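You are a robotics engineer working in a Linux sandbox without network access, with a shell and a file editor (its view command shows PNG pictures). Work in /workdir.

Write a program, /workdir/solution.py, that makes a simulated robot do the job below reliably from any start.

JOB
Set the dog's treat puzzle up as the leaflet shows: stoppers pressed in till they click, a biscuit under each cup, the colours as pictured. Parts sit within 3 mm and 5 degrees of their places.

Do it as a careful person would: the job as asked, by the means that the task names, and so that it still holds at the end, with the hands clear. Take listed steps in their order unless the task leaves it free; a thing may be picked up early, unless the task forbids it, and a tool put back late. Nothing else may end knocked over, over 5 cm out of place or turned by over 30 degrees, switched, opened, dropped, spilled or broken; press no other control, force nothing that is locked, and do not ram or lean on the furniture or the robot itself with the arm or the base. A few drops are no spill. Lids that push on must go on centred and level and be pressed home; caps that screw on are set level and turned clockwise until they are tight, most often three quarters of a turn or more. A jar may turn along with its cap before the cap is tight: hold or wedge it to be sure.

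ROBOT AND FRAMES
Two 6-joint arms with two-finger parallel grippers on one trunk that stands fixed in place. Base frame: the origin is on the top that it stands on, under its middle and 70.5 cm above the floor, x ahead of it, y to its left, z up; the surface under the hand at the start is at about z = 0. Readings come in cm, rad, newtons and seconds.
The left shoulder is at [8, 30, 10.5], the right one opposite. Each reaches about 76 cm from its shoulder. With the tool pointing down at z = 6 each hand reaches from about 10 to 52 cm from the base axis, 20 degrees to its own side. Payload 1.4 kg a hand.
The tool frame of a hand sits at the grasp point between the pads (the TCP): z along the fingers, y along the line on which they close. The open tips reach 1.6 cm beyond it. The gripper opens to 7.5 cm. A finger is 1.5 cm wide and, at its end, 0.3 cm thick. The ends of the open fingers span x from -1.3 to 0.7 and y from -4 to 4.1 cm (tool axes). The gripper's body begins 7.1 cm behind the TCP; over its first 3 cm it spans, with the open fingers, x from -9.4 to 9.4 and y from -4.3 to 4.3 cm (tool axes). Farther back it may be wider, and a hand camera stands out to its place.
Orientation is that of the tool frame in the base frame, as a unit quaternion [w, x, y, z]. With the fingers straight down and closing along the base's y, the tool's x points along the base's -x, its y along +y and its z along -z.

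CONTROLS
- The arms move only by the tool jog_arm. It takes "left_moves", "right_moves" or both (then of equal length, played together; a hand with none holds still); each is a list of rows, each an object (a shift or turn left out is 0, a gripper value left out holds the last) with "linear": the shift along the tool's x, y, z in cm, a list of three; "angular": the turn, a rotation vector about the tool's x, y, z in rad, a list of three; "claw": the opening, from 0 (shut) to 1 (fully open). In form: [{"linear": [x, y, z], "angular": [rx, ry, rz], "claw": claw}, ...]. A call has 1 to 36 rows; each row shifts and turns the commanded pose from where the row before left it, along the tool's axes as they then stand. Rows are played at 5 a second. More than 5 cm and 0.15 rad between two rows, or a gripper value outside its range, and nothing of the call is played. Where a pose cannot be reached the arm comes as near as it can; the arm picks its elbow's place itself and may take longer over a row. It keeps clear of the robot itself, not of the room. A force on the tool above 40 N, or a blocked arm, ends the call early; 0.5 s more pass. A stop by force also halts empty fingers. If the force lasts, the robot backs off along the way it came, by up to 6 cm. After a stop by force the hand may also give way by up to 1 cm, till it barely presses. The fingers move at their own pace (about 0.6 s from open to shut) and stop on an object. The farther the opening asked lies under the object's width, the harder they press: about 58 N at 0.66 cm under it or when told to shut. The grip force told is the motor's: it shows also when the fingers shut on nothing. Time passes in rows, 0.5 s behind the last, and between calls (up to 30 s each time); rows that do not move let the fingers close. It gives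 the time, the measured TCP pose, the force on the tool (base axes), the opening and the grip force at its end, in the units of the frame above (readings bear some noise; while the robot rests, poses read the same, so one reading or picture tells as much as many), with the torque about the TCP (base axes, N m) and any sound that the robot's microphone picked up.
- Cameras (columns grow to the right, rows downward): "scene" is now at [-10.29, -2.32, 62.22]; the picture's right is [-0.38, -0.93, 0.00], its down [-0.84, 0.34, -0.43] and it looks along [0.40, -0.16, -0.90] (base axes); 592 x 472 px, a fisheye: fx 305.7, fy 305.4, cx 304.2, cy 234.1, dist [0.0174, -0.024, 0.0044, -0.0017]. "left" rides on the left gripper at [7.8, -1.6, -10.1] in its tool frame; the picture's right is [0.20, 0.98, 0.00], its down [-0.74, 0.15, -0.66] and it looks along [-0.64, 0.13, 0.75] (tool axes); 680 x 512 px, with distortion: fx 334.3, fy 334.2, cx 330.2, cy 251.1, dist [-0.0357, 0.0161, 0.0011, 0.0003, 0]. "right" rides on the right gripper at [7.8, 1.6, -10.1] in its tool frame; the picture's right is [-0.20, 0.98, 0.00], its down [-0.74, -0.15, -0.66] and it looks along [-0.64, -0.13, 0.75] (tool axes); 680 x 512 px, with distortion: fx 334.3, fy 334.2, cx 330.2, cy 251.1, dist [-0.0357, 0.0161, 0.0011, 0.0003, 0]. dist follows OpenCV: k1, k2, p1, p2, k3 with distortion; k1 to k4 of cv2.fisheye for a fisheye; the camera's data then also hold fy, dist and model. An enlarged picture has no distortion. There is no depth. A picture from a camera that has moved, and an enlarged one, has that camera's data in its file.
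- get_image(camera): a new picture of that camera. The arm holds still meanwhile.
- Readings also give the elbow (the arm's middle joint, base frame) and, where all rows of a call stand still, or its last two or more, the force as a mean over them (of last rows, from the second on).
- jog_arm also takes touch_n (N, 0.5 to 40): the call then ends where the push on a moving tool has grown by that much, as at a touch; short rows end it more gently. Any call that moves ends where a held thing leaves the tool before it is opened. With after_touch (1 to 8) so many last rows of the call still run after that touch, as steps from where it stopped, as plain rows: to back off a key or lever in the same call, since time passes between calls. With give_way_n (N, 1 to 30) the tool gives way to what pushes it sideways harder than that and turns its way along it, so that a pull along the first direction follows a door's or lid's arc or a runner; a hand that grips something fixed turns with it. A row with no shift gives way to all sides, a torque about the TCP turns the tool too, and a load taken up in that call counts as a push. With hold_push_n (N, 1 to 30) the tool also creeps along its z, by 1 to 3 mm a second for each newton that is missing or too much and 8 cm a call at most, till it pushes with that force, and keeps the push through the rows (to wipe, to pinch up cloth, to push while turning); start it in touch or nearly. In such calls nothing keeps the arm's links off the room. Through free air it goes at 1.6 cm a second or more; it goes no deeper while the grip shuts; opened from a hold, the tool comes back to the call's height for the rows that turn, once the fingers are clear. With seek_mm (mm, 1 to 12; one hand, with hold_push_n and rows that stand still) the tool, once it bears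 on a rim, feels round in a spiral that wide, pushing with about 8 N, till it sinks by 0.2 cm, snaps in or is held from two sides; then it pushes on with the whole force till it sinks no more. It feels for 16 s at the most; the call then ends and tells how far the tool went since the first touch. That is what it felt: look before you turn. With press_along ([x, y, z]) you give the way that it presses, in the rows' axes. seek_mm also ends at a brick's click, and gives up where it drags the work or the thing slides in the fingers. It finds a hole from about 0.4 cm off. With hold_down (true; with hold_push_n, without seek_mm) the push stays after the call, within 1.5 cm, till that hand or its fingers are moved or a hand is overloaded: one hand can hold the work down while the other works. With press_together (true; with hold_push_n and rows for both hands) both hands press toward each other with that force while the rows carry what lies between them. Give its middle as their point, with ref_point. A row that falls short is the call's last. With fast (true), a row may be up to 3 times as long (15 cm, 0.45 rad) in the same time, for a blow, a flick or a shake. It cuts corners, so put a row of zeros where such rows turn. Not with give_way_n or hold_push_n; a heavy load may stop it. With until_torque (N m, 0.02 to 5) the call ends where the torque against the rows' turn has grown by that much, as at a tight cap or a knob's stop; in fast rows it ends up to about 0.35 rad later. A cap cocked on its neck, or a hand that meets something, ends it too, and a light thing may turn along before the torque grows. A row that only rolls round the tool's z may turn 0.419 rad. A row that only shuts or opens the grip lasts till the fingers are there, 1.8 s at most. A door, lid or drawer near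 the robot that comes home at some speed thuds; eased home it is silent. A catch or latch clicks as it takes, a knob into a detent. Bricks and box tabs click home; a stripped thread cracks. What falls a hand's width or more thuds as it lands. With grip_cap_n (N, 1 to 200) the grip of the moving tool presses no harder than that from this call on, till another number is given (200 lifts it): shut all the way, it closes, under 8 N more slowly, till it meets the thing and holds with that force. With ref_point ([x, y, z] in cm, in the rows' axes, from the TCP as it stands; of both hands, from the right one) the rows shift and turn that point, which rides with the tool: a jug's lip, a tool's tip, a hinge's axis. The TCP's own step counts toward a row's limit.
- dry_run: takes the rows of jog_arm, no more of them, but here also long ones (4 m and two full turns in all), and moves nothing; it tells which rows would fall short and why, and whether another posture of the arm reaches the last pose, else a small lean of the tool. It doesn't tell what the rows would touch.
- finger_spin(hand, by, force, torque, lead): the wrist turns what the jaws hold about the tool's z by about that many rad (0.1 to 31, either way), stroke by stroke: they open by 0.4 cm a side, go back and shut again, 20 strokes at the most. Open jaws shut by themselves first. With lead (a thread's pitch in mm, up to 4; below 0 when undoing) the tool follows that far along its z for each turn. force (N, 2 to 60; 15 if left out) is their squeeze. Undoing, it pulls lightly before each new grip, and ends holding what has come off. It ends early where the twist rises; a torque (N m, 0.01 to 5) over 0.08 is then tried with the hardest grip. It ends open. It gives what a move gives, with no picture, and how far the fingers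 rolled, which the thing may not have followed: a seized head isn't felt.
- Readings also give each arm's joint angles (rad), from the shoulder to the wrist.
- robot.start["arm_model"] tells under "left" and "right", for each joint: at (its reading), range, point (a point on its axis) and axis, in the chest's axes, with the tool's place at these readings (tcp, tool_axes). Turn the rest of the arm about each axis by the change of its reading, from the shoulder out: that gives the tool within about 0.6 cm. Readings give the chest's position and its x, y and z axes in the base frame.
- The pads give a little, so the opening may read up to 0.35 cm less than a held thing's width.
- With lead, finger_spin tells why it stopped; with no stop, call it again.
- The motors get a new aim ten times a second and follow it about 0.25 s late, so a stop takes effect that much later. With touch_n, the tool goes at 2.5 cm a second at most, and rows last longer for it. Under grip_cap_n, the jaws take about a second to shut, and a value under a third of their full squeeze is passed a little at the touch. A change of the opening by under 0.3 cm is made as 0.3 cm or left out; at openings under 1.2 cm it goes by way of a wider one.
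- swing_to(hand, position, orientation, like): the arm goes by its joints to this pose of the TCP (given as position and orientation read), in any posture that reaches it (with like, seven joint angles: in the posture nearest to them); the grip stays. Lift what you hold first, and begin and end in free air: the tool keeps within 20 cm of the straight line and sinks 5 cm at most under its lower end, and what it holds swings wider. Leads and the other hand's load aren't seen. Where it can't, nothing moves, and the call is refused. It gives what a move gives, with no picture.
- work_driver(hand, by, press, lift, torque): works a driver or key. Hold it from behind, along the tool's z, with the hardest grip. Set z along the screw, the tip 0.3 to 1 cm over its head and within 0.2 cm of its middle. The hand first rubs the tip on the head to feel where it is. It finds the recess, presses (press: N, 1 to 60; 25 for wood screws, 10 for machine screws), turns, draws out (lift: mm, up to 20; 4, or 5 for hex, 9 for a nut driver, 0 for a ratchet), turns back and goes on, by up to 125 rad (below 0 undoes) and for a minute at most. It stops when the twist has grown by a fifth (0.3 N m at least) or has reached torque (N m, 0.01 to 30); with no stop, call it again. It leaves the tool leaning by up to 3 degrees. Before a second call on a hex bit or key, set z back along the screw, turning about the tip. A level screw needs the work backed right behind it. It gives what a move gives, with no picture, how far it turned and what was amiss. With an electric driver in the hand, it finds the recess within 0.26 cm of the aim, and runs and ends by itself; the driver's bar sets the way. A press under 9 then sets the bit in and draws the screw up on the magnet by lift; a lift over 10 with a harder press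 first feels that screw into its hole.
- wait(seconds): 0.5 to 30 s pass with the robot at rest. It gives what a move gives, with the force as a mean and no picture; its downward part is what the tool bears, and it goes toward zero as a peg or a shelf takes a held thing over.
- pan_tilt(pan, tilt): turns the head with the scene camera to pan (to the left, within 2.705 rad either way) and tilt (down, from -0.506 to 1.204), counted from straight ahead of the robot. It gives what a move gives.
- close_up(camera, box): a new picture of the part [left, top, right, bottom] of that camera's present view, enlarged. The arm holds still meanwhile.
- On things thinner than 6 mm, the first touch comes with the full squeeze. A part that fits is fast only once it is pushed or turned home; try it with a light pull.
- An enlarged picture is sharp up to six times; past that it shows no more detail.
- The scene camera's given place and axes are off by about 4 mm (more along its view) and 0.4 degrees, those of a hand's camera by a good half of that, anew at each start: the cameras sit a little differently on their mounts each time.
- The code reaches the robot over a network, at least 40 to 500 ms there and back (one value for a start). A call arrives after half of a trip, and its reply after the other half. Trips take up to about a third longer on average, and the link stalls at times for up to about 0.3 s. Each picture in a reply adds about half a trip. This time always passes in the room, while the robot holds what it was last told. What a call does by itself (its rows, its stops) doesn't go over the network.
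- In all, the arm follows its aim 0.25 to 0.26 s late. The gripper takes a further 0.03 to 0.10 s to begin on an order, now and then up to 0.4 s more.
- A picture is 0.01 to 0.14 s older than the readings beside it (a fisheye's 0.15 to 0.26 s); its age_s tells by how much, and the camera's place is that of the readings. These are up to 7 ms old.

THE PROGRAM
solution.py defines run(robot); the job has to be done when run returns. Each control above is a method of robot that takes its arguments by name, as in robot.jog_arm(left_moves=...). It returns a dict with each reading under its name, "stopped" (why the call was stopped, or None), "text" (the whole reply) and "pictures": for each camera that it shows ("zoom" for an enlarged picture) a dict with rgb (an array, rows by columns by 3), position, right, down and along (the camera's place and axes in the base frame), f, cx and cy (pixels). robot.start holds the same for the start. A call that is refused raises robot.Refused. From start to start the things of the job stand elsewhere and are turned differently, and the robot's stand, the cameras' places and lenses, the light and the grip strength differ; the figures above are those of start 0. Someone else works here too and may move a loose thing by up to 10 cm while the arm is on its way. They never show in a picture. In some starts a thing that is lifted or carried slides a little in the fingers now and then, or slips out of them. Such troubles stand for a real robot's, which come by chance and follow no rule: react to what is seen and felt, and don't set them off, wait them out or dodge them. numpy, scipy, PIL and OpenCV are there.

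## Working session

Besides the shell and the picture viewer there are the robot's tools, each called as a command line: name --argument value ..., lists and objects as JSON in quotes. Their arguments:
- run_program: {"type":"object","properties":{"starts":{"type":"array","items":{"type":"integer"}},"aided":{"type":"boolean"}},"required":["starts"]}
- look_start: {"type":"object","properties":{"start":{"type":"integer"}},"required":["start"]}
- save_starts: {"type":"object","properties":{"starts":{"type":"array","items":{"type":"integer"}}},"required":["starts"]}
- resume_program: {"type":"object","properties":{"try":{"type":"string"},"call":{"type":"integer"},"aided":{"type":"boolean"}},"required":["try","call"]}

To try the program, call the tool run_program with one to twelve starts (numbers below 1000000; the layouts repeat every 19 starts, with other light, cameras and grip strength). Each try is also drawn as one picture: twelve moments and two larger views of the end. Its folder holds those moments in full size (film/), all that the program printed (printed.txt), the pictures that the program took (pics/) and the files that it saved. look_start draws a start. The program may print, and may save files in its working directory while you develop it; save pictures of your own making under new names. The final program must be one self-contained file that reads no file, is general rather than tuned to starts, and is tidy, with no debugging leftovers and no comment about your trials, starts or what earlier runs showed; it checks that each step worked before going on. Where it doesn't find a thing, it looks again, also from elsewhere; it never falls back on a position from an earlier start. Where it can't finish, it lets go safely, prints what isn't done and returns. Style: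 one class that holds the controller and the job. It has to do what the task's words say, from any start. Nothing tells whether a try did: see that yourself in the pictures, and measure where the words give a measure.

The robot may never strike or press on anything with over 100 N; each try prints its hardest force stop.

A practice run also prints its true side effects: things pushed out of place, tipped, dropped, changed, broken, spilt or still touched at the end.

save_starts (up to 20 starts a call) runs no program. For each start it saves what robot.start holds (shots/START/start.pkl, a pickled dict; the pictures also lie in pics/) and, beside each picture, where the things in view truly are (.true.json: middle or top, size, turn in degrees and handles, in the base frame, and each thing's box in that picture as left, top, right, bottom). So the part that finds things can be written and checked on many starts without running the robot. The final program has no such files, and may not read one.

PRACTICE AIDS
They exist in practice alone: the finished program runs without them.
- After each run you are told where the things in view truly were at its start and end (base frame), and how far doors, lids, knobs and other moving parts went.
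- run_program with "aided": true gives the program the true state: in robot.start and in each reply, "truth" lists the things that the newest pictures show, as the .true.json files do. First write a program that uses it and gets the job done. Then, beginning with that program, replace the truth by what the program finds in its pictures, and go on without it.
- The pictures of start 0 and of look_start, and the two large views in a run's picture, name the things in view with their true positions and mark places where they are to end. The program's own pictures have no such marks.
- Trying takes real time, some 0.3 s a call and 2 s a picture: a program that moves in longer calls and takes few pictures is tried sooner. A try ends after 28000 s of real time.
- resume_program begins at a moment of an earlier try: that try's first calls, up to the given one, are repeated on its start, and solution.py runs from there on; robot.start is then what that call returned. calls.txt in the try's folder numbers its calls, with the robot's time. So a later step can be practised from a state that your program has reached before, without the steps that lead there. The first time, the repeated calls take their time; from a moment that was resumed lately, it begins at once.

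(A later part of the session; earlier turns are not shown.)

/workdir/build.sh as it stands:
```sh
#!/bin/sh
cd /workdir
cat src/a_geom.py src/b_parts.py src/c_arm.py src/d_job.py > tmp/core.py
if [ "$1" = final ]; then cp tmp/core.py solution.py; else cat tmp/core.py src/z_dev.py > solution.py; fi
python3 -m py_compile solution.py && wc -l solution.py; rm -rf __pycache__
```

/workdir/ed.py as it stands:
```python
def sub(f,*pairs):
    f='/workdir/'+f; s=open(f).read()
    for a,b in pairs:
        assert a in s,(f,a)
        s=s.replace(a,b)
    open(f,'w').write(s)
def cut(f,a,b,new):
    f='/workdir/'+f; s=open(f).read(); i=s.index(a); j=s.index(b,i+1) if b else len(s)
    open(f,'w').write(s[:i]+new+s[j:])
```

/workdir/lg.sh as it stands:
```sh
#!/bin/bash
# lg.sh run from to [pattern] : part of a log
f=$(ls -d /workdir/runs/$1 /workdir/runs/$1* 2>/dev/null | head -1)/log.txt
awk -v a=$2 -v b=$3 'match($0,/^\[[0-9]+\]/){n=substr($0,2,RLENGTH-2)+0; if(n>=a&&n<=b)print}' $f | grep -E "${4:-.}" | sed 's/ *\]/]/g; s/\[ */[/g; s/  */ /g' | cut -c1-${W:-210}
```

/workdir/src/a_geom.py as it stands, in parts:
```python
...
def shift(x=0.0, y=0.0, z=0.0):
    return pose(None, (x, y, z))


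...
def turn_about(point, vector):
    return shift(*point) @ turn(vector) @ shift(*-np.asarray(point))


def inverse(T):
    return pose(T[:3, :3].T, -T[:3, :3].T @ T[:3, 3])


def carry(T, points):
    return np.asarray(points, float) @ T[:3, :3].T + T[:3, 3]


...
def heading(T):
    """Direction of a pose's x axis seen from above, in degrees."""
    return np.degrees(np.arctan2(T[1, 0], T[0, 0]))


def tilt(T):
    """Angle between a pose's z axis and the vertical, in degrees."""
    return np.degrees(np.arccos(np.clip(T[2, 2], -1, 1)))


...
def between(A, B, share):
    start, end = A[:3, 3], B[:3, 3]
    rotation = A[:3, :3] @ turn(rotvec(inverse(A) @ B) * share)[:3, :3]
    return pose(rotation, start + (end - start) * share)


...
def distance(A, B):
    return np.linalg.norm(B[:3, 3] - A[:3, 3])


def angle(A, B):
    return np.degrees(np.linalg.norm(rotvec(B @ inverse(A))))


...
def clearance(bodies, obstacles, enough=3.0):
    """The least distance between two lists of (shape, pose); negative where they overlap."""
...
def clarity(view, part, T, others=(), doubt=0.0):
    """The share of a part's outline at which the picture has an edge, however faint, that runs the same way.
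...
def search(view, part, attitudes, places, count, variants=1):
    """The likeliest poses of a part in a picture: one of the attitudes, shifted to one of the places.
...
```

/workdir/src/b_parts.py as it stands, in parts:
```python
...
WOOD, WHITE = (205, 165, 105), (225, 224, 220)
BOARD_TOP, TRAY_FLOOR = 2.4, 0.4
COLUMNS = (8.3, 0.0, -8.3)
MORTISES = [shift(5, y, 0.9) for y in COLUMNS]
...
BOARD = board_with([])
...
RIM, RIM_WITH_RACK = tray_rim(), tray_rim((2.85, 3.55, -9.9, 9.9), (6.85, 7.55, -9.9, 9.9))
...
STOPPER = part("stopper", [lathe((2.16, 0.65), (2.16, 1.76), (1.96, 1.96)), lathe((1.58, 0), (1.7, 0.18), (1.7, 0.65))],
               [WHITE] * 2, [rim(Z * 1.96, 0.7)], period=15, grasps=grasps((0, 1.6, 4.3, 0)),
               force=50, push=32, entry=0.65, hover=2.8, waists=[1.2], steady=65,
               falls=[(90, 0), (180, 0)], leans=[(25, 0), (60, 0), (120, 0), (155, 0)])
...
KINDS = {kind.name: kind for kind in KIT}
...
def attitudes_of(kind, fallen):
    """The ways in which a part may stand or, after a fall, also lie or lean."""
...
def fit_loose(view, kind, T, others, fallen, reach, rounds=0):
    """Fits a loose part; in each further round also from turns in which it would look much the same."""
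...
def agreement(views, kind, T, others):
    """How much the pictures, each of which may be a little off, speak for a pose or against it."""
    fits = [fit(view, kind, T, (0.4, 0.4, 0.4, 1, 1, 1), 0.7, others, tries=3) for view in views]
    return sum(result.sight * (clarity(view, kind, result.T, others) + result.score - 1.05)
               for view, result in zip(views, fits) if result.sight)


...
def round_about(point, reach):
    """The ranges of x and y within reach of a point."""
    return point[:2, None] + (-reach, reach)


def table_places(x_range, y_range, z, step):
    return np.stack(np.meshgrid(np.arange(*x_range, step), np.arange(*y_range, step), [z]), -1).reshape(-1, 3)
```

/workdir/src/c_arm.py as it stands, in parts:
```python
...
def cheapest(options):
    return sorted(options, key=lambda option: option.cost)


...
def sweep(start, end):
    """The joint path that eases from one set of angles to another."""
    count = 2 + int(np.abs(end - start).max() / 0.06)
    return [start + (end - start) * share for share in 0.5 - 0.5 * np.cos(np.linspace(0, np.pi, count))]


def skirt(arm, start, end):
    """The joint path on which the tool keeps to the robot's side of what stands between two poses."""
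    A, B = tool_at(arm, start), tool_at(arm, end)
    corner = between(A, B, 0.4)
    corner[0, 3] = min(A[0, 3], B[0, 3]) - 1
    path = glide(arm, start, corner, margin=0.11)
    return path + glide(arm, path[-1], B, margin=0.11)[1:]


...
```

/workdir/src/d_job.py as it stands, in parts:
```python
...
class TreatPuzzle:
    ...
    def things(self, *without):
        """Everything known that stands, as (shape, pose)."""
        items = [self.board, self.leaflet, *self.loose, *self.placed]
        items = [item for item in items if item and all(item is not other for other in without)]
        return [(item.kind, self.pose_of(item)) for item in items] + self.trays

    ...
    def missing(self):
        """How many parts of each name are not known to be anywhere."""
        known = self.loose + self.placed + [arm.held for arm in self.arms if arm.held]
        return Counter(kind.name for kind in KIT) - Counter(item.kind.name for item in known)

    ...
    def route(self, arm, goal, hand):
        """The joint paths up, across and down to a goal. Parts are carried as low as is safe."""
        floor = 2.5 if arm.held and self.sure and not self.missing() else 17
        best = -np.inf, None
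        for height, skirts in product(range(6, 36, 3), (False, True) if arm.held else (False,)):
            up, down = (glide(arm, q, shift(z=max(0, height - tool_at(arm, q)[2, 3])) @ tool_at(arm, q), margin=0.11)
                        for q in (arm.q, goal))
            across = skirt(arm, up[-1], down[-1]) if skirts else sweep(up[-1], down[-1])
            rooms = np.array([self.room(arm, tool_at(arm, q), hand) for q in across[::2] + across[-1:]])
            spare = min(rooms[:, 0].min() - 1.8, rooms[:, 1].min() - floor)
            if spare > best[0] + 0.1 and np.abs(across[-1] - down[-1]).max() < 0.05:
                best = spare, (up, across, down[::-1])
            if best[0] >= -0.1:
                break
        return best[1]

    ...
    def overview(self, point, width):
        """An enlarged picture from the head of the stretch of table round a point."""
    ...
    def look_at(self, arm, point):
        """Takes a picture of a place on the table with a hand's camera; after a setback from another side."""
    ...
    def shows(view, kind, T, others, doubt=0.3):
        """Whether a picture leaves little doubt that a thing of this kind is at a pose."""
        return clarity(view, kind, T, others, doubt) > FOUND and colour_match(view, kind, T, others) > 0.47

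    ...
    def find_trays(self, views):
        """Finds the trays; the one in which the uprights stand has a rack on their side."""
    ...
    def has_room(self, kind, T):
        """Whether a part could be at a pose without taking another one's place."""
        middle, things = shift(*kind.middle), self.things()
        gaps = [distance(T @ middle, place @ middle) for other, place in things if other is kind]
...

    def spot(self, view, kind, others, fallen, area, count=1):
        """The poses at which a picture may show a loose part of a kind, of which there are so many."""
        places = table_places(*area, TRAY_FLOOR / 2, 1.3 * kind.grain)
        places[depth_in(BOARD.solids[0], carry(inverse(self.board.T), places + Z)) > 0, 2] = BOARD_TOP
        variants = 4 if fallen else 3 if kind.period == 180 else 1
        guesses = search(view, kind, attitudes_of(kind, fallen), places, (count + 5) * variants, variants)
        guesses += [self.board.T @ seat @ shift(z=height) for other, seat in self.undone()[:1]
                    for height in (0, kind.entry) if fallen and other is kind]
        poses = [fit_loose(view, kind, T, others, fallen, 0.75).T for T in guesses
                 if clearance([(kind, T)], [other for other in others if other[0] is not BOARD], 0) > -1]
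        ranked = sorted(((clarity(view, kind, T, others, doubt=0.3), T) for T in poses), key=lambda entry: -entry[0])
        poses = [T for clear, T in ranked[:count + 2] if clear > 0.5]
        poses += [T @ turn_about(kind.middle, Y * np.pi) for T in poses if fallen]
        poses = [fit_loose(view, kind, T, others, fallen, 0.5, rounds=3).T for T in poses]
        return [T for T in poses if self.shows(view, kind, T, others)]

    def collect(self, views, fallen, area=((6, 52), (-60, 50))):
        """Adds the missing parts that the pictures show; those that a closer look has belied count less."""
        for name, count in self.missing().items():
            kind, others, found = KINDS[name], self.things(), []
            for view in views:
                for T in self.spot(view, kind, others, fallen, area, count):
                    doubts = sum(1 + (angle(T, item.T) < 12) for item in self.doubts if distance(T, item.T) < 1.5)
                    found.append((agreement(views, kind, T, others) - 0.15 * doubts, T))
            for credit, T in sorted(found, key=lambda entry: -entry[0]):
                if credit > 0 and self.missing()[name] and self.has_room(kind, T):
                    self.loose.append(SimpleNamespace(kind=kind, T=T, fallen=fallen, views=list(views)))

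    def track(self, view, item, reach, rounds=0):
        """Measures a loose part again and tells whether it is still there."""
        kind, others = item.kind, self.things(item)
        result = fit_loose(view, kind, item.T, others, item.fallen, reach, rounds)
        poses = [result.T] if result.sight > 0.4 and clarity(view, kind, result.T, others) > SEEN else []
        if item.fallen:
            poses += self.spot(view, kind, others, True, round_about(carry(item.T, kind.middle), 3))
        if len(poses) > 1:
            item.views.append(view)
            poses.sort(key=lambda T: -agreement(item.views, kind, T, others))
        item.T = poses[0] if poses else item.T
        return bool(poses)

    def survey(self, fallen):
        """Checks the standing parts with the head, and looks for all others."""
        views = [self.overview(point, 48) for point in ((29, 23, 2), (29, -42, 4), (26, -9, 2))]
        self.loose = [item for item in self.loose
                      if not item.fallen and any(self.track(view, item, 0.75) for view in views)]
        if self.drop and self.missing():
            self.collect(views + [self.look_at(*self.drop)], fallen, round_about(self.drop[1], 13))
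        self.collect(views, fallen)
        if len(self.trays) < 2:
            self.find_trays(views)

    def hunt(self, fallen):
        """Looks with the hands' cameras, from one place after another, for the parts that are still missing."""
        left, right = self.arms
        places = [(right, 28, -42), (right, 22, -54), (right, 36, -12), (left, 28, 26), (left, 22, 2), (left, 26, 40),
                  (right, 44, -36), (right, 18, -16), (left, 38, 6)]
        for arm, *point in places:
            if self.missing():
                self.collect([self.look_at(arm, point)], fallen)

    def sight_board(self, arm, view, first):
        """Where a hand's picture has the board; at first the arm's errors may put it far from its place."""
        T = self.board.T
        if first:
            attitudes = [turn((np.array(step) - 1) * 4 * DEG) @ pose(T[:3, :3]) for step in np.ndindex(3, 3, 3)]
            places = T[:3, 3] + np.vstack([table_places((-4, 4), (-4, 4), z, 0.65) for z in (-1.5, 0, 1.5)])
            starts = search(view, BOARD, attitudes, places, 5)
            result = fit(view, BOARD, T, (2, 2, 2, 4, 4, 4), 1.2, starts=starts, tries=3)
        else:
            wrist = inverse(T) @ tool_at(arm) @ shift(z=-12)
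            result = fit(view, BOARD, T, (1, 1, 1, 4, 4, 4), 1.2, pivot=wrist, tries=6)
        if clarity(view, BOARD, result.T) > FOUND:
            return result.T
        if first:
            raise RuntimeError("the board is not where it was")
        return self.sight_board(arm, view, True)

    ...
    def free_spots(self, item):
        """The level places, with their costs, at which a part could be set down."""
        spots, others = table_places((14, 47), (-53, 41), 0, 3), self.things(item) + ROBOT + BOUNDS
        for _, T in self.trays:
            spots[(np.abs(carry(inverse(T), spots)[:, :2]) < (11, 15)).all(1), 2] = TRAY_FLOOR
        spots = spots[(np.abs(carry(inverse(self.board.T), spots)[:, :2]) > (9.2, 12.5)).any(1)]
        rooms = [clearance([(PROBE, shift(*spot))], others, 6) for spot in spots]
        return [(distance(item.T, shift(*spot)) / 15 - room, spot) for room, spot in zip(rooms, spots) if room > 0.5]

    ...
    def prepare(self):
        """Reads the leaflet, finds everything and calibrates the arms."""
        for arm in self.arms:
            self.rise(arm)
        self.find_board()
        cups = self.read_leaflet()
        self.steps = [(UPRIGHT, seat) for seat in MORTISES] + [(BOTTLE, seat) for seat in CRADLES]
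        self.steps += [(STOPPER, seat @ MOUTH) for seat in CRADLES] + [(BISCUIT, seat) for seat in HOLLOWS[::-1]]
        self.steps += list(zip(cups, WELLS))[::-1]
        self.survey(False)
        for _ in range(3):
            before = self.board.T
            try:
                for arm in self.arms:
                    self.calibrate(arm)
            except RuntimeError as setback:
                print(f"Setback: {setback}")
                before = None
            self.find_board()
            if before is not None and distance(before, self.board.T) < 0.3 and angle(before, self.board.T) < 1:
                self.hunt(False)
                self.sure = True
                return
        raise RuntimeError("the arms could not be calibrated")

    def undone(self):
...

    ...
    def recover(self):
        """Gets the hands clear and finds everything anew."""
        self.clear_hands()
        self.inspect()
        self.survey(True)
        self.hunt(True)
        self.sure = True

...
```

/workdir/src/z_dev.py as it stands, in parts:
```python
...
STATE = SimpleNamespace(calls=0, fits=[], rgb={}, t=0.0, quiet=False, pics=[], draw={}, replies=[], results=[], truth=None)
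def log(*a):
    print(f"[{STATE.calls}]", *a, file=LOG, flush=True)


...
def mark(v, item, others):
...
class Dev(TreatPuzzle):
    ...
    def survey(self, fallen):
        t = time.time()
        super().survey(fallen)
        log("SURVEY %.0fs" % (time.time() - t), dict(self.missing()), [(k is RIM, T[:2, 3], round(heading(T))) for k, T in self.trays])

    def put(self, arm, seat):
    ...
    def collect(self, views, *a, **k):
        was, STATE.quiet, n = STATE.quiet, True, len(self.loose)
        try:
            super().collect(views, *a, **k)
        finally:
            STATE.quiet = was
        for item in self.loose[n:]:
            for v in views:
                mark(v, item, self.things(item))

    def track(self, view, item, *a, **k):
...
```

View /workdir/runs/050_start10/film.png

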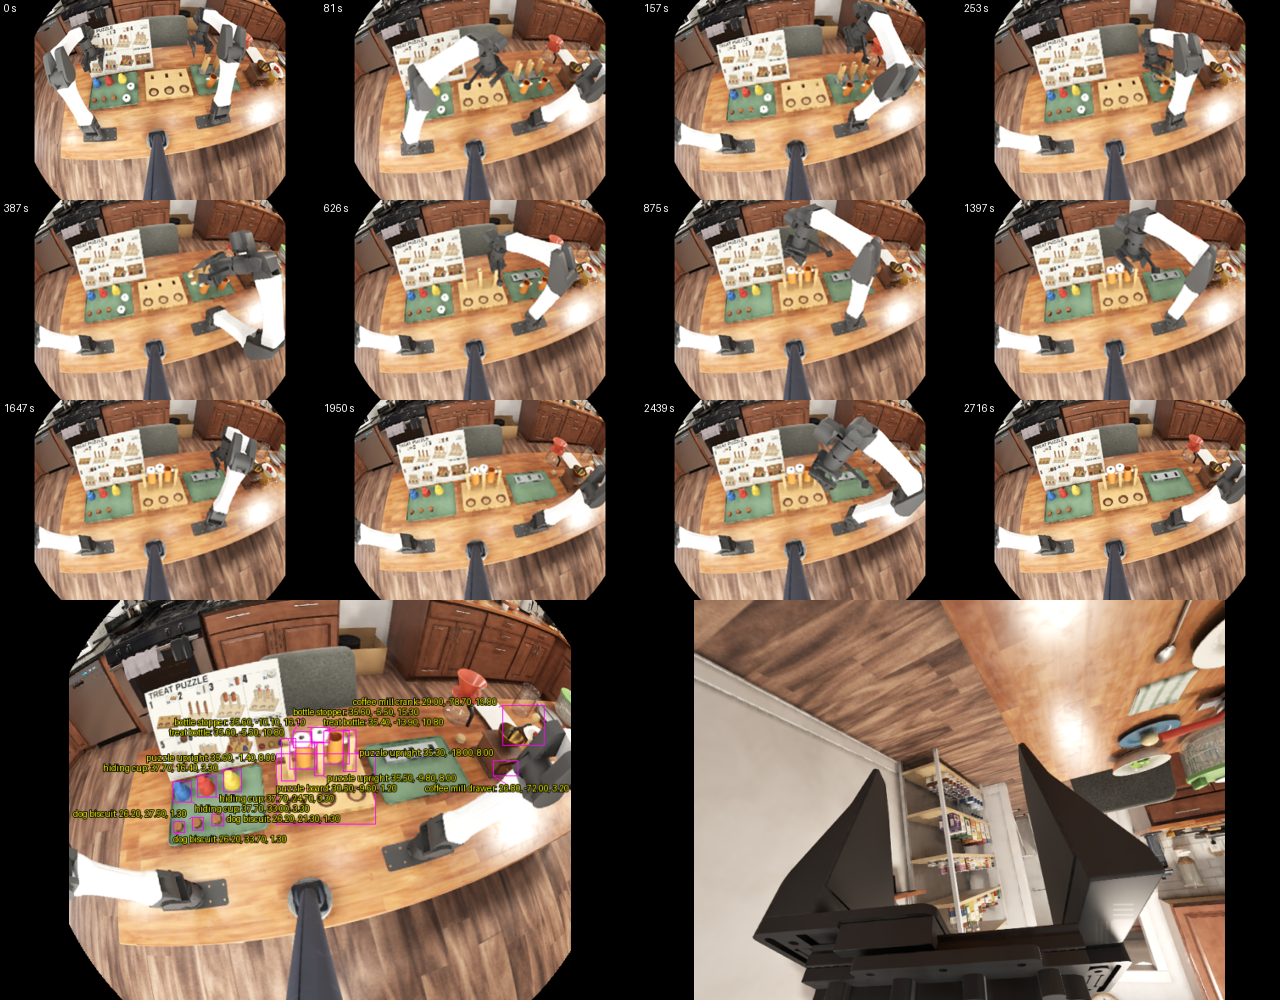

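```bash
cd /workdir && W=120 ./lg.sh 050_start10 268 450 "seen|KNOWN [a-l,n-z]|PRINT" | head -50; echo; W=120 ./lg.sh 050_start1 371 500 "seen st|KNOWN [a-l,n-z]|PRINT|PLAN" | head -50
```

```text
[268] PRINT Setback: the stopper has slipped out of the fingers
[281] seen biscuit in 277 clear 0.91 col 0.86 [26.41 21.73 0.99] yaw 1 tilt 1
[281] seen biscuit in 277 clear 0.89 col 0.86 [26.35 34.19 1.01] yaw 0 tilt 0
[281] seen biscuit in 277 clear 0.90 col 0.87 [26.36 27.96 1.02] yaw 1 tilt 0
[281] seen red cup in 277 clear 0.91 col 0.78 [37.58 25.03 3.42] yaw 4 tilt 1
[281] seen yellow cup in 277 clear 0.96 col 0.81 [37.55 16.71 3.51] yaw -11 tilt 1
[281] seen blue cup in 277 clear 0.89 col 0.77 [37.4 33.23 3.59] yaw 7 tilt 1
[290] seen stopper in 290 clear 0.72 col 0.94 [43.39 22.03 3.21] yaw -14 tilt 55
[290] KNOWN stopper [43.39 22.03 3.21] axis [0.8 -0.18 0.58]
[295] seen stopper in 295 clear 0.30 col 0.90 [43.39 22.03 3.21] yaw -14 tilt 55
[295] PRINT Setback: no stopper is to be seen where one was expected
[309] seen biscuit in 305 clear 0.90 col 0.85 [26.43 21.73 0.95] yaw 1 tilt 1
[309] seen biscuit in 305 clear 0.90 col 0.87 [26.35 34.18 1.] yaw 0 tilt 0
[309] seen biscuit in 305 clear 0.89 col 0.87 [26.37 27.97 0.98] yaw 1 tilt 0
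[309] seen red cup in 305 clear 0.92 col 0.78 [37.55 25.01 3.44] yaw 7 tilt 1
[309] seen yellow cup in 305 clear 0.96 col 0.81 [37.52 16.7 3.54] yaw -14 tilt 1
[309] seen blue cup in 305 clear 0.90 col 0.75 [37.36 33.2 3.63] yaw 6 tilt 1
[331] seen stopper in 331 clear 0.77 col 0.83 [36.04 -30.06 3.67] yaw -85 tilt 69
[331] KNOWN stopper [36.04 -30.06 3.67] axis [0.01 -0.93 0.36]
[334] seen stopper in 334 clear 0.25 col 0.09 [36.04 -30.06 3.67] yaw -85 tilt 69
[334] PRINT Setback: no stopper is to be seen where one was expected
[348] seen biscuit in 344 clear 0.90 col 0.85 [26.44 21.75 0.91] yaw 0 tilt 1
[348] seen biscuit in 344 clear 0.88 col 0.86 [26.37 34.21 0.96] yaw 0 tilt 1
[348] seen biscuit in 344 clear 0.91 col 0.87 [26.35 27.96 0.99] yaw 1 tilt 1
[348] seen red cup in 344 clear 0.91 col 0.78 [37.56 25.02 3.43] yaw 8 tilt 0
[348] seen yellow cup in 344 clear 0.96 col 0.82 [37.51 16.7 3.54] yaw -16 tilt 1
[348] seen blue cup in 344 clear 0.89 col 0.75 [37.3 33.18 3.7] yaw 6 tilt 1
[377] PRINT Setback: no stopper is to be seen where one was expected
[391] seen biscuit in 387 clear 0.90 col 0.85 [26.45 21.74 0.9] yaw 0 tilt 1
[391] seen biscuit in 387 clear 0.89 col 0.87 [26.38 34.22 0.95] yaw 0 tilt 1
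[391] seen biscuit in 387 clear 0.91 col 0.87 [26.37 27.98 0.95] yaw 1 tilt 1
[391] seen red cup in 387 clear 0.91 col 0.78 [37.52 25. 3.48] yaw 10 tilt 0
[391] seen yellow cup in 387 clear 0.96 col 0.82 [37.5 16.7 3.57] yaw -15 tilt 1
[391] seen blue cup in 387 clear 0.88 col 0.75 [37.31 33.19 3.69] yaw 7 tilt 1
[398] seen stopper in 398 clear 0.76 col 0.94 [33.49 -46.98 2.73] yaw -0 tilt 66
[398] KNOWN stopper [33.49 -46.98 2.73] axis [0.92 0. 0.4]
[400] seen stopper in 400 clear 0.63 col 0.87 [33.66 -47.43 3.46] yaw -1 tilt 66
[405] PRINT Setback: the fingers missed the stopper
[418] seen biscuit in 414 clear 0.90 col 0.85 [26.47 21.76 0.88] yaw -1 tilt 1
[418] seen biscuit in 414 clear 0.90 col 0.87 [26.37 34.21 0.98] yaw 0 tilt 1
[418] seen biscuit in 414 clear 0.90 col 0.87 [26.38 27.97 0.96] yaw 1 tilt 1
[418] seen red cup in 414 clear 0.91 col 0.78 [37.51 24.99 3.51] yaw 12 tilt 0
[418] seen yellow cup in 414 clear 0.96 col 0.82 [37.5 16.7 3.58] yaw -17 tilt 1
[418] seen blue cup in 414 clear 0.86 col 0.75 [37.29 33.17 3.71] yaw 9 tilt 1
[447] PRINT Setback: no stopper is to be seen where one was expected

[371] PRINT Setback: the stopper has slipped out of the fingers
[389] seen stopper in 384 clear 0.35 col 0.83 [35.46 -31.35 3.66] yaw -100 tilt 61
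[389] seen stopper in 386 clear 0.74 col 0.89 [35.46 -31.35 3.66] yaw -100 tilt 61
[389] KNOWN stopper [35.46 -31.35 3.66] axis [0.02 -0.87 0.49]
[389] PLAN DETOUR stopper [35.44 -30.5 3.18] right yaw 91 lean 36 3.5s
[394] seen stopper in 394 clear 0.28 col 0.12 [35.46 -31.35 3.66] yaw -100 tilt 61
[394] seen stopper in 394 clear 0.74 col 0.90 [39.55 -17.43 1.51] yaw -134 tilt 164
[394] PLAN DETOUR stopper [39.28 -17.38 2.45] right yaw 5 lean 11 213.9s
[397] PRINT Setback: no stopper is to be seen where one was expected
[405] PRINT Setback: a bottle is no longer in its place
[414] seen stopper in 411 clear 0.70 col 0.97 [44.45 5.96 3.71] yaw 180 tilt 135
[414] KNOWN bottle [33.39 -12.01 10.78] axis [0.06 -0. 1.]
[414] KNOWN stopper [44.45 5.96 3.71] axis [-0.71 -0. -0.7]
[414] PLAN bottle [33.54 -12.01 13.18] right yaw 85 lean 22 0.7s
[419] PLAN DETOUR bottle [33.32 -12.1 13.2] right yaw 89 lean 21 7.6s
[421] PRINT Setback: no bottle is to be seen where one was expected
[438] seen stopper in 435 clear 0.68 col 0.97 [44.47 6.24 3.59] yaw -177 tilt 138
[438] KNOWN bottle [33.31 -12.11 10.7] axis [0.09 0. 1.]
[438] KNOWN stopper [44.47 6.24 3.59] axis [-0.67 -0.01 -0.74]
[438] PLAN bottle [33.53 -12.1 13.1] right yaw 83 lean 22 0.2s
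[465] PLAN DETOUR stopper [45.12 6.26 4.32] left yaw -2 lean 40 4.2s
[470] seen stopper in 470 clear 0.66 col 0.87 [43.96 6.23 3.23] yaw -179 tilt 154
[470] PLAN DETOUR stopper [44.39 6.23 4.11] left yaw -7 lean 45 2.3s
[472] seen stopper in 472 clear 0.67 col 0.87 [44.03 6.25 2.96] yaw -179 tilt 160
[477] PRINT Setback: the fingers missed the stopper
[491] seen stopper in 489 clear 0.37 col 0.83 [35.66 -31.45 3.44] yaw -105 tilt 62
[491] seen stopper in 491 clear 0.71 col 0.88 [35.66 -31.45 3.44] yaw -105 tilt 62
[491] KNOWN stopper [35.66 -31.45 3.44] axis [0.03 -0.88 0.47]
[491] PLAN DETOUR stopper [35.63 -30.59 2.98] right yaw 92 lean 32 2.1s
[494] seen stopper in 494 clear 0.28 col 0.20 [35.66 -31.45 3.44] yaw -105 tilt 62
[494] seen stopper in 494 clear 0.79 col 0.97 [39.72 -15.85 1.3] yaw -60 tilt 176
[494] PLAN DETOUR stopper [39.78 -15.81 2.27] right yaw 0 lean 12 76.0s
[497] seen stopper in 497 clear 0.50 col 0.99 [39.72 -15.85 1.3] yaw -60 tilt 176
[497] PRINT Setback: no stopper is to be seen where one was expected
```

```bash
cd /workdir && sed -n 230,573p src/a_geom.py
```

```text
def hidden_by(solid, points, eye, margin):
    """Which points have the solid, grown by the margin, between them and the eye."""
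    start = points @ solid.planes[:, :3].T + solid.planes[:, 3] - margin
    rate = (eye - points) @ solid.planes[:, :3].T
    at = -start / np.where(np.abs(rate) < 1e-9, 1e-9, rate)
    enter = np.where(rate <= -1e-9, at, 0).max(axis=1, initial=0)
    leave = np.where(rate > -1e-9, at, 1).min(axis=1, initial=1)
    return enter < leave


def depth_in(solid, points):
    """How far points lie inside a solid; outside it, minus a lower bound of their distance."""
    return -(points @ solid.planes[:, :3].T + solid.planes[:, 3]).max(axis=-1)


def hidden_by_others(points, eye, others):
    hidden, rays = np.zeros(len(points), bool), unit(points - eye)
    for other, place in others:
        back = inverse(place)
        near = np.linalg.norm(np.cross(rays, carry(place, other.middle) - eye), axis=1) < other.radius + other.blur
        for solid in other.solids if near.any() else ():
            hidden[near] |= hidden_by(solid, carry(back, points[near]), carry(back, eye), other.blur)
    return hidden


def visible_edges(part, T, eye):
    """The part's edge samples that the eye sees, which lie on its outline, and their solids' numbers."""
    local_eye = carry(inverse(T), eye)
    groups = []
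    for solid in part.solids:
        samples = solid.edges
        if solid.profile is not None:
            samples = np.vstack([samples, lathe_outline(solid, local_eye)])
        for other in part.solids:
            if other is not solid:
                samples = samples[depth_in(other, samples[:, :3]) < -0.015]
        groups.append(samples)
    groups[0] = np.vstack([groups[0], part.rims])
    samples = np.vstack(groups)
    owner = np.repeat(np.arange(len(groups)), [len(group) for group in groups])
    sight = local_eye - samples[:, :3]
    front_a, front_b = (samples[:, 6:9] * sight).sum(1) > 0, (samples[:, 9:] * sight).sum(1) > 0
    seen, outline = front_a | front_b, front_a ^ front_b
    for solid in part.solids:
        seen[seen] = ~hidden_by(solid, samples[seen, :3], local_eye, -0.02)
    return samples[seen], outline[seen], owner[seen]


# ---------------------------------------------------------------- pictures

def make_view(picture):
    """A picture with its camera; `T` is the camera's pose."""
    rgb = np.ascontiguousarray(picture["rgb"][..., :3], np.float32)
    return SimpleNamespace(
        smooth=cv2.GaussianBlur(rgb, (0, 0), 0.7), hiders=[],
        T=from_axes([picture["right"], picture["down"], picture["along"]], picture["position"]),
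        size=np.array(rgb.shape[1::-1]), f=np.array([picture["f"], picture.get("fy", picture["f"])]),
        centre=np.array([picture["cx"], picture["cy"]]), fisheye=picture.get("model") == "fisheye",
        dist=np.asarray(picture.get("dist", np.zeros(5)), float))


def project(view, points):
    """Pixels of points in the base frame; points behind the camera land far outside the picture."""
    local = carry(inverse(view.T), points)
    depth = np.maximum(local[..., 2], 1e-3)
    x, y, k = local[..., 0] / depth, local[..., 1] / depth, view.dist
    r2 = x * x + y * y
    if view.fisheye:
        radius = np.sqrt(r2) + 1e-9
        theta = np.arctan(radius)
        gain = theta / radius * np.polyval([k[3], k[2], k[1], k[0], 1], theta * theta)
        x, y = x * gain, y * gain
    else:
        r2 = np.minimum(r2, 2.5)
        gain = 1 + r2 * (k[0] + r2 * (k[1] + r2 * k[4]))
        skew = 2 * np.clip(k[2] * y + k[3] * x, -0.1, 0.1)
        x, y = x * (gain + skew) + k[3] * r2, y * (gain + skew) + k[2] * r2
    return np.stack([x, y], -1) * view.f + view.centre


def in_picture(view, pixels, margin=3):
    return ((pixels > margin) & (pixels < view.size - 1 - margin)).all(-1)


def sample(image, pixels):
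    """The image's values at pixels, given as an array of any shape that ends in 2."""
    flat = np.clip(pixels.reshape(-1, 2), -10, 5000).astype(np.float32)
    count = len(flat)
    flat = np.vstack([flat, np.zeros((256 - count % 256, 2), np.float32)]).reshape(-1, 256, 2)
    values = cv2.remap(image, flat, None, cv2.INTER_LINEAR, borderMode=cv2.BORDER_REPLICATE)
    return values.reshape(-1, *image.shape[2:])[:count].reshape(pixels.shape[:-1] + image.shape[2:])


def chroma(rgb):
    """Colour without brightness: a point in the plane whose angle is the hue; grey lies at 0."""
    rgb = np.asarray(rgb, float)
    return rgb @ np.array([[1, 0], [-0.5, 0.866], [-0.5, -0.866]]) / (rgb.sum(-1, keepdims=True) + 20)


def likeness(colours, reference, slack=1.0):
    """1 where colours have the reference's chroma, falling quickly with hue and slowly with saturation."""
    size = np.linalg.norm(reference, axis=-1)
    along = unit(reference + 1e-6)
    offset = chroma(colours) - reference
    saturation = (offset * along).sum(-1) / (0.05 + 0.4 * size)
    hue = (offset * along[..., ::-1] * [1, -1]).sum(-1) / (0.035 + 0.03 * size)
    return np.exp(-0.5 * (saturation ** 2 + hue ** 2) / slack ** 2)


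def resemblance(colours, rgb):
    """How like a colour the colours are, allowing for light, shade and overexposed channels."""
    rgb, full = np.asarray(rgb, float), colours > 235
    gain = (colours * ~full).sum(-1, keepdims=True) / np.maximum((rgb * ~full).sum(-1, keepdims=True), 1)
    colours = np.where(full, np.maximum(colours, gain * rgb), colours)
    brightness = np.log((colours.sum(-1) + 20) / rgb.sum(-1))
    return likeness(colours, chroma(rgb)) * np.exp(-0.5 * (brightness / 0.55) ** 2)


def in_sight(view, points, others):
    hidden = hidden_by_others(points, view.T[:3, 3], [*others, *view.hiders])
    return in_picture(view, project(view, points)) & ~hidden


def seen_colours(view, points, others=()):
    """The picture's colours at those of the points that it shows."""
    return sample(view.smooth, project(view, points[in_sight(view, points, others)]))


def edge_candidates(view, part, T, others, reach):
    """For each visible edge sample, the likeliest colour steps across it within `reach` cm."""
    samples, outline, owner = visible_edges(part, T, view.T[:3, 3])
    keep = in_sight(view, carry(T, samples[:, :3]), others)
    if (keep & outline).sum() < 3:
        return None
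    sight = keep[outline].mean()
    samples, outline, owner = samples[keep], outline[keep], owner[keep]
    placed = moved_samples(T, samples)
    points = placed[:, :3]
    pixels = project(view, points)
    along = unit(project(view, points + 0.01 * placed[:, 3:6]) - pixels)
    across = along[:, ::-1] * [1, -1]
    outward = project(view, points + 0.01 * (placed[:, 6:9] + placed[:, 9:])) - pixels
    across *= np.where((outward * across).sum(1) < 0, -1, 1)[:, None]
    scale = view.f[0] / np.median(np.linalg.norm(points - view.T[:3, 3], axis=1))
    span = max(2.5, reach * scale)
    step = max(0.5, span / 30)
    offsets = np.arange(-np.ceil(span / step) - 2, np.ceil(span / step) + 3) * step
    line = pixels[:, None] + offsets[:, None] * across[:, None]
    profile = sum(sample(view.smooth, line + side * along[:, None]) for side in (-2, 0, 2)) / 3
    slope = np.linalg.norm(profile[:, 2:] - profile[:, :-2], axis=2)
    peaks = np.where((slope[:, 1:-1] > slope[:, :-2]) & (slope[:, 1:-1] >= slope[:, 2:]), slope[:, 1:-1], 0)
    best = np.argsort(-peaks, axis=1)[:, :5]
    before, top, after = (np.take_along_axis(slope, best + i, 1) for i in range(3))
    refinement = np.clip(0.5 * (before - after) / np.minimum(before - 2 * top + after, -1e-6), -1, 1)
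    offset = offsets[best + 2] + refinement * step
    strength = np.maximum(np.take_along_axis(peaks, best, 1) - 2, 0)
    weight = strength / (strength + 6)
    inner, outer = (sample(view.smooth, pixels[:, None] + (offset + side)[..., None] * across[:, None])
                    for side in (-2, 2))
    for number, solid in enumerate(part.solids):
        rows = outline & (owner == number)
        colours = seen_colours(view, carry(T, solid.core), others) if rows.any() else ()
        if len(colours) > 3:
            own = np.median(chroma(colours), axis=0)
            weight[rows] *= (0.2 + 0.8 * likeness(inner[rows], own, 1.5)) * (1 - 0.4 * likeness(outer[rows], own))
    weight[~outline] *= 0.3
    return SimpleNamespace(view=view, points=samples[:, :3], outline=outline, pixels=pixels, across=across,
                           offset=offset, weight=weight, span=span, scale=scale, sight=sight)


def edge_slopes(found, T, pivot):
    """By how many pixels each sample moves across its edge for 1 cm along each of the pivot's axes."""
    points = carry(T, found.points)
    pixels = project(found.view, points)
    return np.stack([((project(found.view, points + 1e-3 * axis) - pixels) * found.across).sum(1) * 1e3
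                     for axis in (T @ pivot)[:3, :3].T], 1)


def likely_shifts(found, T, pivot, spread, reach, count):
    """The shifts within reach, well apart, at which the most edge samples meet a candidate."""
    ranges = [np.linspace(-1, 1, 11) * min(reach, 3 * s) if s > reach / 12 else [0.0] for s in spread[:3]]
    shifts = np.stack(np.meshgrid(*ranges), -1).reshape(-1, 3)
    some = slice(None, None, 1 + len(found.points) // 250)
    gaps = found.offset[some, None] - (edge_slopes(found, T, pivot)[some] @ shifts.T)[..., None]
    near = np.maximum(1 - np.abs(gaps) / max(1.5, found.span / 4), 0)
    votes = (near * found.weight[some, None]).max(2).mean(0) - 0.01 * ((shifts / spread[:3]) ** 2).sum(1)
    for _ in range(count):
        best = shifts[np.argmax(votes)]
        yield best
        votes[np.linalg.norm(shifts - best, axis=1) < 0.45 * reach] -= 1


def edge_residuals(found, T, tolerance):
    """Each sample's distance in pixels to its likeliest candidate, with that match's weight."""
    travelled = ((project(found.view, carry(T, found.points)) - found.pixels) * found.across).sum(1)
    gaps = found.offset - travelled[:, None]
    weights = found.weight / (1 + (gaps / tolerance) ** 2) ** 2
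    best = weights.argmax(1)[:, None]
    return np.take_along_axis(gaps, best, 1)[:, 0], np.take_along_axis(weights, best, 1)[:, 0]


def fit(view, part, guess, spread, reach, others=(), starts=None, pivot=None, tries=1):
    """Fits a part's pose to the edges in a picture, looking up to `reach` cm from the guess or `starts`.

    `spread` is how far the pose may be from the guess: three shifts (cm) and three turns (degrees)
    in the frame `pivot`, by default the part's own axes at its middle. The result's `score` ranks it
    among others, and `sight` tells how much of the outline was in sight.
    """
    spread = np.asarray(spread, float)
    prior = 1 / np.r_[spread[:3], spread[3:] * DEG] ** 2
    pivot = shift(*part.middle) if pivot is None else pivot
    back = inverse(pivot)

    def departure(T):
        offset = inverse(guess @ pivot) @ T @ pivot
        return np.r_[offset[:3, 3], rotvec(offset)]

    def refine(T, stages):
        while stages[-1] > 0.1:
            stages.append(stages[-1] * 0.55)
        for stage in stages + stages[-1:]:
            found = edge_candidates(view, part, T, others, stage)
            if found is None:
                return unseen
            for narrowing in (0.6, 0.45, 0.35, 0.25):
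                gaps, weights = edge_residuals(found, T, max(found.span * narrowing, 0.7))
                weights = weights / (0.3 + (0.02 * found.scale) ** 2)
                slopes = edge_slopes(found, T, pivot)
                jacobian = np.hstack([slopes, np.cross(carry(back, found.points), slopes)])
                step = np.linalg.solve(np.diag(prior) + jacobian.T @ (jacobian * weights[:, None]),
                                       jacobian.T @ (gaps * weights) - prior * departure(T))
                T = T @ pivot @ shift(*step[:3]) @ turn(step[3:]) @ back
        T = from_axes(T[:3, :3].T, T[:3, 3])
        support = edge_residuals(found, T, 1.0)[1].sum() / max(found.outline.sum(), 12)
        return SimpleNamespace(T=T, sight=found.sight, score=support - 0.002 * prior @ departure(T) ** 2)

    unseen = SimpleNamespace(T=guess, sight=0.0, score=-np.inf)
    results = [unseen]
    for start in starts or [guess]:
        first = edge_candidates(view, part, start, others, reach)
        for offset in likely_shifts(first, start, pivot, spread, reach, tries) if first else ():
            results.append(refine(start @ pivot @ shift(*offset) @ back, [reach * (0.6 if tries == 1 else 0.35)]))
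    return best_of(results)


def best_of(fits):
    return max(fits, key=lambda result: result.score)


def colour_match(view, part, T, others=()):
    """How well the picture has each of the part's colours where it should be, from 0 to 1."""
    matches = []
    for colour in set(part.colours):
        core = np.vstack([solid.core for solid, own in zip(part.solids, part.colours) if own == colour])
        colours = seen_colours(view, carry(T, core), others)
        if len(colours) > 5:
            matches.append(np.percentile(resemblance(colours, colour), 70))
    return min(matches, default=0.0)


def along_edges(view, pixels, across, things):
    """Which edge pixels lie on an edge of one of the things that runs the same way."""
    eye, shared = view.T[:3, 3], np.zeros(len(pixels), bool)
    for thing, T in things:
        samples = moved_samples(T, visible_edges(thing, T, eye)[0])
        middles = project(view, samples[:, :3])
        near = ((middles > pixels.min(0) - 15) & (middles < pixels.max(0) + 15)).all(1)
        samples, middles = samples[near], middles[near]
        along = unit(project(view, samples[:, :3] + 0.01 * samples[:, 3:6]) - middles)
        scale = view.f[0] / np.linalg.norm(samples[:, :3] - eye, axis=1)
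        gaps = pixels[:, None] - middles
        close = np.linalg.norm(gaps, axis=2) < 2 + 0.4 * scale
        close &= np.abs((gaps * across[:, None]).sum(2)) < 1 + 0.2 * scale
        shared |= (close & (np.abs(across @ along.T) < 0.5)).any(1)
    return shared


def clarity(view, part, T, others=(), doubt=0.0):
    """The share of a part's outline at which the picture has an edge, however faint, that runs the same way.

    What is hidden or lies on the edges of other things cannot be checked; `doubt` of it counts as missing.
    """
    found = edge_candidates(view, part, T, others, 0.1)
    if found is None:
        return 0.0
    pixels, across = found.pixels[found.outline], found.across[found.outline, None]
    along = across[..., ::-1] * [1, -1]

    def change(at, step, aside):
        pairs = [sample(view.smooth, at + step + k * aside) - sample(view.smooth, at - step + k * aside)
                 for k in (-1, 0, 1)]
        return np.linalg.norm(np.mean(pairs, axis=0), axis=-1)

    near = pixels[:, None] + np.linspace(-1, 1, 5)[:, None] * (1 + 0.03 * found.scale) * across
    steps, ripples = change(near, across, 2 * along), change(near, 2 * along, across) / 2
    edges = np.take_along_axis(steps ** 2 / (steps ** 2 + 3 * ripples ** 2 + 25), steps.argmax(1)[:, None], 1)
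    edges = edges[~along_edges(view, pixels, across[:, 0], others), 0]
    edges = np.r_[edges, [0.5] * (12 - len(edges))]
    return edges.sum() / (len(edges) + doubt * max(0, len(pixels) / found.sight - len(edges)))


def search(view, part, attitudes, places, count, variants=1):
    """The likeliest poses of a part in a picture: one of the attitudes, shifted to one of the places.

    Of the `count` poses, no more than `variants` lie at one place.
    """
    palette = list(dict.fromkeys(part.colours))
    alike = np.dstack([resemblance(view.smooth, colour) for colour in palette]).astype(np.float32)
    likely = cv2.blur(alike[..., 0], (15, 15))

    def rate(spots, samples, colours):
        """For each spot, how well the outline's samples part the colours inside from others outside."""
        across = unit(np.cross(samples[:, 3:6], samples[:, :3] + spots.mean(0) - eye))
        across *= part.grain * np.sign((across * (samples[:, 6:9] + samples[:, 9:])).sum(1))[:, None]
        inner, outer = (project(view, spots[:, None] + samples[:, :3] + side * across) for side in (-1, 1))
        own = np.s_[:, np.arange(len(colours)), colours]
        step = np.linalg.norm(sample(view.smooth, inner) - sample(view.smooth, outer), axis=-1)
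        edge = step / (step + 25) * sample(alike, inner)[own] * (1 - 0.5 * sample(alike, outer)[own])
        return (edge * in_picture(view, outer)).sum(1) / max(len(colours), 1)

    eye, hits = view.T[:3, 3], []
    tiles = np.unique(places // 15, axis=0, return_inverse=True)[1].ravel()
    for attitude in attitudes:
        pixels = project(view, places + carry(attitude, part.middle))
        possible = in_picture(view, pixels) & (sample(likely, pixels) > 0.2)
        for tile in np.unique(tiles[possible]):
            spots = places[possible & (tiles == tile)]
            samples, outline, owner = visible_edges(part, attitude, eye - spots.mean(0))
            for most in 14, 60:
                some = np.flatnonzero(outline)[::1 + outline.sum() // most]
                colours = np.array([palette.index(part.colours[i]) for i in owner[some]], int)
                scores = rate(spots, moved_samples(attitude, samples[some]), colours)
                best = np.argsort(-scores)[:100]
                spots, scores = spots[best], scores[best]
            hits += [(score, spot, attitude) for score, spot in zip(scores[:40], spots) if score > 0.1]
    chosen, middle = [], shift(*part.middle)
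    for _, place, attitude in sorted(hits, key=lambda hit: -hit[0])[:2000]:
        T = shift(*place) @ attitude
        near = [other for other in chosen if distance(T @ middle, other @ middle) < 2]
        if len(near) < variants and all(angle(T, other) > 15 for other in near):
            chosen.append(T)
        if len(chosen) == count:
            break
    return chosen
```

```bash
cd /workdir && python3 - <<'EOF'
from ed import *
cut('src/d_job.py','    def spot(self','    def track(self','''    def spot(self, view, kind, others, fallen, area, count=1):
        """The poses at which a picture may show a loose part of a kind, of which there are so many."""
        places = table_places(*area, TRAY_FLOOR / 2, 1.3 * kind.grain)
        over_board = carry(inverse(self.board.T), places)[:, :2]
        places[(np.abs(over_board) < BOARD_SIZE).all(1), 2] = BOARD_TOP
        if fallen and kind is STOPPER:
            places = np.vstack([places, places[(np.abs(over_board - (5, 0)) < (2.5, 10)).all(1)] + Z * FRAME_HEIGHT])
        variants = 4 if fallen else 3 if kind.period == 180 else 1
        guesses = search(view, kind, attitudes_of(kind, fallen), places, (count + 5) * variants, variants)
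        guesses += [self.board.T @ seat @ shift(z=height) for other, seat in self.undone()[:1]
                    for height in (0, kind.entry) if fallen and other is kind]
        poses = [fit_loose(view, kind, T, others, fallen, 0.75).T for T in guesses
                 if clearance([(kind, T)], [other for other in others if other[0] is not BOARD], 0) > -1]
        ranked = sorted(((clarity(view, kind, T, others, doubt=0.3), T) for T in poses), key=lambda entry: -entry[0])
        poses = [T for clear, T in ranked[:count + 2] if clear > 0.5]
        poses += [T @ turn_about(kind.middle, Y * np.pi) for T in poses if fallen]
        poses = [fit_loose(view, kind, T, others, fallen, 0.5, rounds=3).T for T in poses]
        return [T for T in poses if self.shows(view, kind, T, others)]

    def collect(self, views, fallen, area=((6, 52), (-60, 50)), earlier=()):
        """Adds the missing parts that the pictures show, unless they or earlier ones speak more against them.

        Those that a closer look has belied count less. Returns the sightings that were not believed.
        """
        unsure, witnesses = [], [*earlier, *views]
        for name, count in self.missing().items():
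            kind, others, found = KINDS[name], self.things(), []
            for view in views:
                for T in self.spot(view, kind, others, fallen, area, count):
                    doubts = sum(1 + (angle(T, item.T) < 12) for item in self.doubts if distance(T, item.T) < 1.5)
                    cost = 0.15 * doubts - agreement(witnesses, kind, T, others)
                    found.append(SimpleNamespace(kind=kind, T=T, fallen=fallen, views=list(witnesses), cost=cost))
            self.adopt([item for item in found if item.cost < 0])
            unsure += [item for item in found if item.cost >= 0]
        return unsure

    def adopt(self, sightings):
        for item in cheapest(sightings):
            if self.missing()[item.kind.name] and self.has_room(item.kind, item.T):
                self.loose.append(item)

''')
cut('src/d_job.py','    def survey(self','    def sight_board(self','''    def survey(self, fallen):
        """Checks the standing parts with the head, and looks for all others. Returns the head's pictures."""
        views = [self.overview(point, 48) for point in ((29, 23, 2), (29, -42, 4), (26, -9, 2))]
        self.loose = [item for item in self.loose
                      if not item.fallen and any(self.track(view, item, 0.75) for view in views)]
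        if self.drop and self.missing():
            self.collect(views + [self.look_at(*self.drop)], fallen, round_about(self.drop[1], 13))
        self.collect(views, fallen)
        if len(self.trays) < 2:
            self.find_trays(views)
        return views

    def hunt(self, fallen, views):
        """Looks with the hands' cameras, from one place after another, for the parts that are still missing."""
        (left, right), behind, unsure = self.arms, carry(self.board.T, (16, 0, 0))[:2], []
        places = [(right, 28, -42), (right, 22, -54), (right, 36, -12), (left, 28, 26), (left, 22, 2), (left, 26, 40),
                  (right, 44, -36), (right, 18, -16), (left, 38, 6), (right, *behind)]
        if self.drop:
            places.sort(key=lambda place: np.linalg.norm(place[1:] - self.drop[1][:2]))
        for arm, *point in places:
            if self.missing():
                view = self.look_at(arm, point)
                unsure += self.collect([view], fallen, earlier=views)
                views = [*views, view]
        self.adopt([item for item in unsure if fallen])

''')
sub('src/d_job.py',('''                self.hunt(False)
''','''                self.hunt(False, [])
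'''),('''        self.survey(True)
        self.hunt(True)
''','''        self.hunt(True, self.survey(True))
'''),
('''        """The joint paths up, across and down to a goal. Parts are carried as low as is safe."""''',
'''        """The joint paths up, across and down to a goal. Parts are carried as low as is safe, over open ground."""'''),
('''        for height, skirts in product(range(6, 36, 3), (False, True) if arm.held else (False,)):''',
'''        for height, bend in product(range(6, 36, 3), (0.8, None, 0.4) if arm.held else (None,)):'''),
('''across = skirt(arm, up[-1], down[-1]) if skirts else sweep(up[-1], down[-1])''','''across = skirt(arm, up[-1], down[-1], bend) if bend else sweep(up[-1], down[-1])'''),
('''[:, :2]) > (9.2, 12.5)).any(1)]''','''[:, :2]) > BOARD_SIZE).any(1)]'''))
sub('src/c_arm.py',('''def skirt(arm, start, end):
    """The joint path on which the tool keeps to the robot's side of what stands between two poses."""''','''def skirt(arm, start, end, bend):
    """The joint path on which the tool keeps to the robot's side, bending at that share of its way."""'''),('between(A, B, 0.4)','between(A, B, bend)'))
sub('src/b_parts.py',('''BOARD_TOP, TRAY_FLOOR = 2.4, 0.4
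''','''BOARD_SIZE, BOARD_TOP, TRAY_FLOOR = (9.2, 12.5), 2.4, 0.4  # the size is counted from the middle
FRAME_HEIGHT = 12.7  # of the uprights over the board
'''))
sub('src/z_dev.py',('''        super().survey(fallen)
        log("SURVEY %.0fs" % (time.time() - t), dict(self.missing()), [(k is RIM, T[:2, 3], round(heading(T))) for k, T in self.trays])
''','''        views = super().survey(fallen)
        log("SURVEY %.0fs" % (time.time() - t), dict(self.missing()), [(k is RIM, T[:2, 3], round(heading(T))) for k, T in self.trays])
        return views
'''),('''            super().collect(views, *a, **k)
        finally:
            STATE.quiet = was
        for item in self.loose[n:]:
            for v in views:
                mark(v, item, self.things(item))
''','''            unsure = super().collect(views, *a, **k)
        finally:
            STATE.quiet = was
        for item in self.loose[n:]:
            log("  ADOPT", item.kind.name, "cost %.2f" % item.cost, carry(item.T, item.kind.middle), "tilt %.0f" % tilt(item.T))
            for v in views:
                mark(v, item, self.things(item))
        for item in cheapest(unsure)[:2]:
            if self.missing()[item.kind.name]:
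                log("  UNSURE", item.kind.name, "cost %.2f" % item.cost, carry(item.T, item.kind.middle), "tilt %.0f" % tilt(item.T))
        return unsure
'''))
EOF
./build.sh; for r in 050_start10 050_start12 050_start1; do python3 resume.py $r; done; cat resume.py
```

```text
2039 solution.py
{35: 0, 47: 0, 63: 0, 84: 0, 105: 0, 130: 1, 153: 2, 177: 3, 201: 4, 226: 5, 255: 6, 268: 6, 290: 6, 295: 6, 331: 6, 334: 6, 377: 6, 398: 6, 405: 6, 447: 6, 490: 6, 532: 6, 563: 6}
{35: 0, 60: 1, 73: 1, 87: 1, 103: 1, 126: 1, 166: 2, 189: 3, 213: 4, 235: 5, 264: 6, 272: 6, 286: 6, 302: 6, 329: 6, 337: 6, 356: 6, 359: 6, 391: 6, 393: 6, 415: 6, 420: 6, 463: 6, 498: 6, 500: 6, 527: 6}
{35: 0, 56: 1, 67: 1, 84: 1, 94: 1, 110: 1, 121: 1, 137: 1, 148: 1, 164: 1, 174: 1, 192: 1, 200: 1, 216: 1, 237: 1, 257: 2, 282: 3, 306: 4, 329: 5, 357: 6, 371: 6, 389: 6, 397: 6, 414: 5, 421: 5, 438: 5, 465: 6, 477: 6, 491: 6, 497: 6, 511: 6, 514: 6, 547: 6, 549: 6, 573: 6, 582: 6, 596: 6, 608: 6, 622: 6, 625: 6, 640: 6, 646: 6, 685: 6}
"""resume.py RUN CALL : builds solution.py with the state of that moment"""
import sys,glob,pickle,zlib,base64,os
run=sorted(glob.glob(f'/workdir/runs/{sys.argv[1]}') or glob.glob(f'/workdir/runs/{sys.argv[1]}*'))[-1]
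S=pickle.load(open(run+'/states.pkl','rb'))
if len(sys.argv)<3: print({k:len(s['placed']) for k,s in S.items()}); sys.exit()
os.system('/workdir/build.sh')
b=base64.b64encode(zlib.compress(pickle.dumps(S[int(sys.argv[2])]))).decode()
open('/workdir/solution.py','a').write(f'\nimport zlib,base64\nRESUME=pickle.loads(zlib.decompress(base64.b64decode("{b}")))\n')
print(os.path.basename(run))
```

```bash
cd /workdir && python3 resume.py 050_start10 268 && echo "STOP_AT=8" >> solution.py
```

```text
2039 solution.py
050_start10
```

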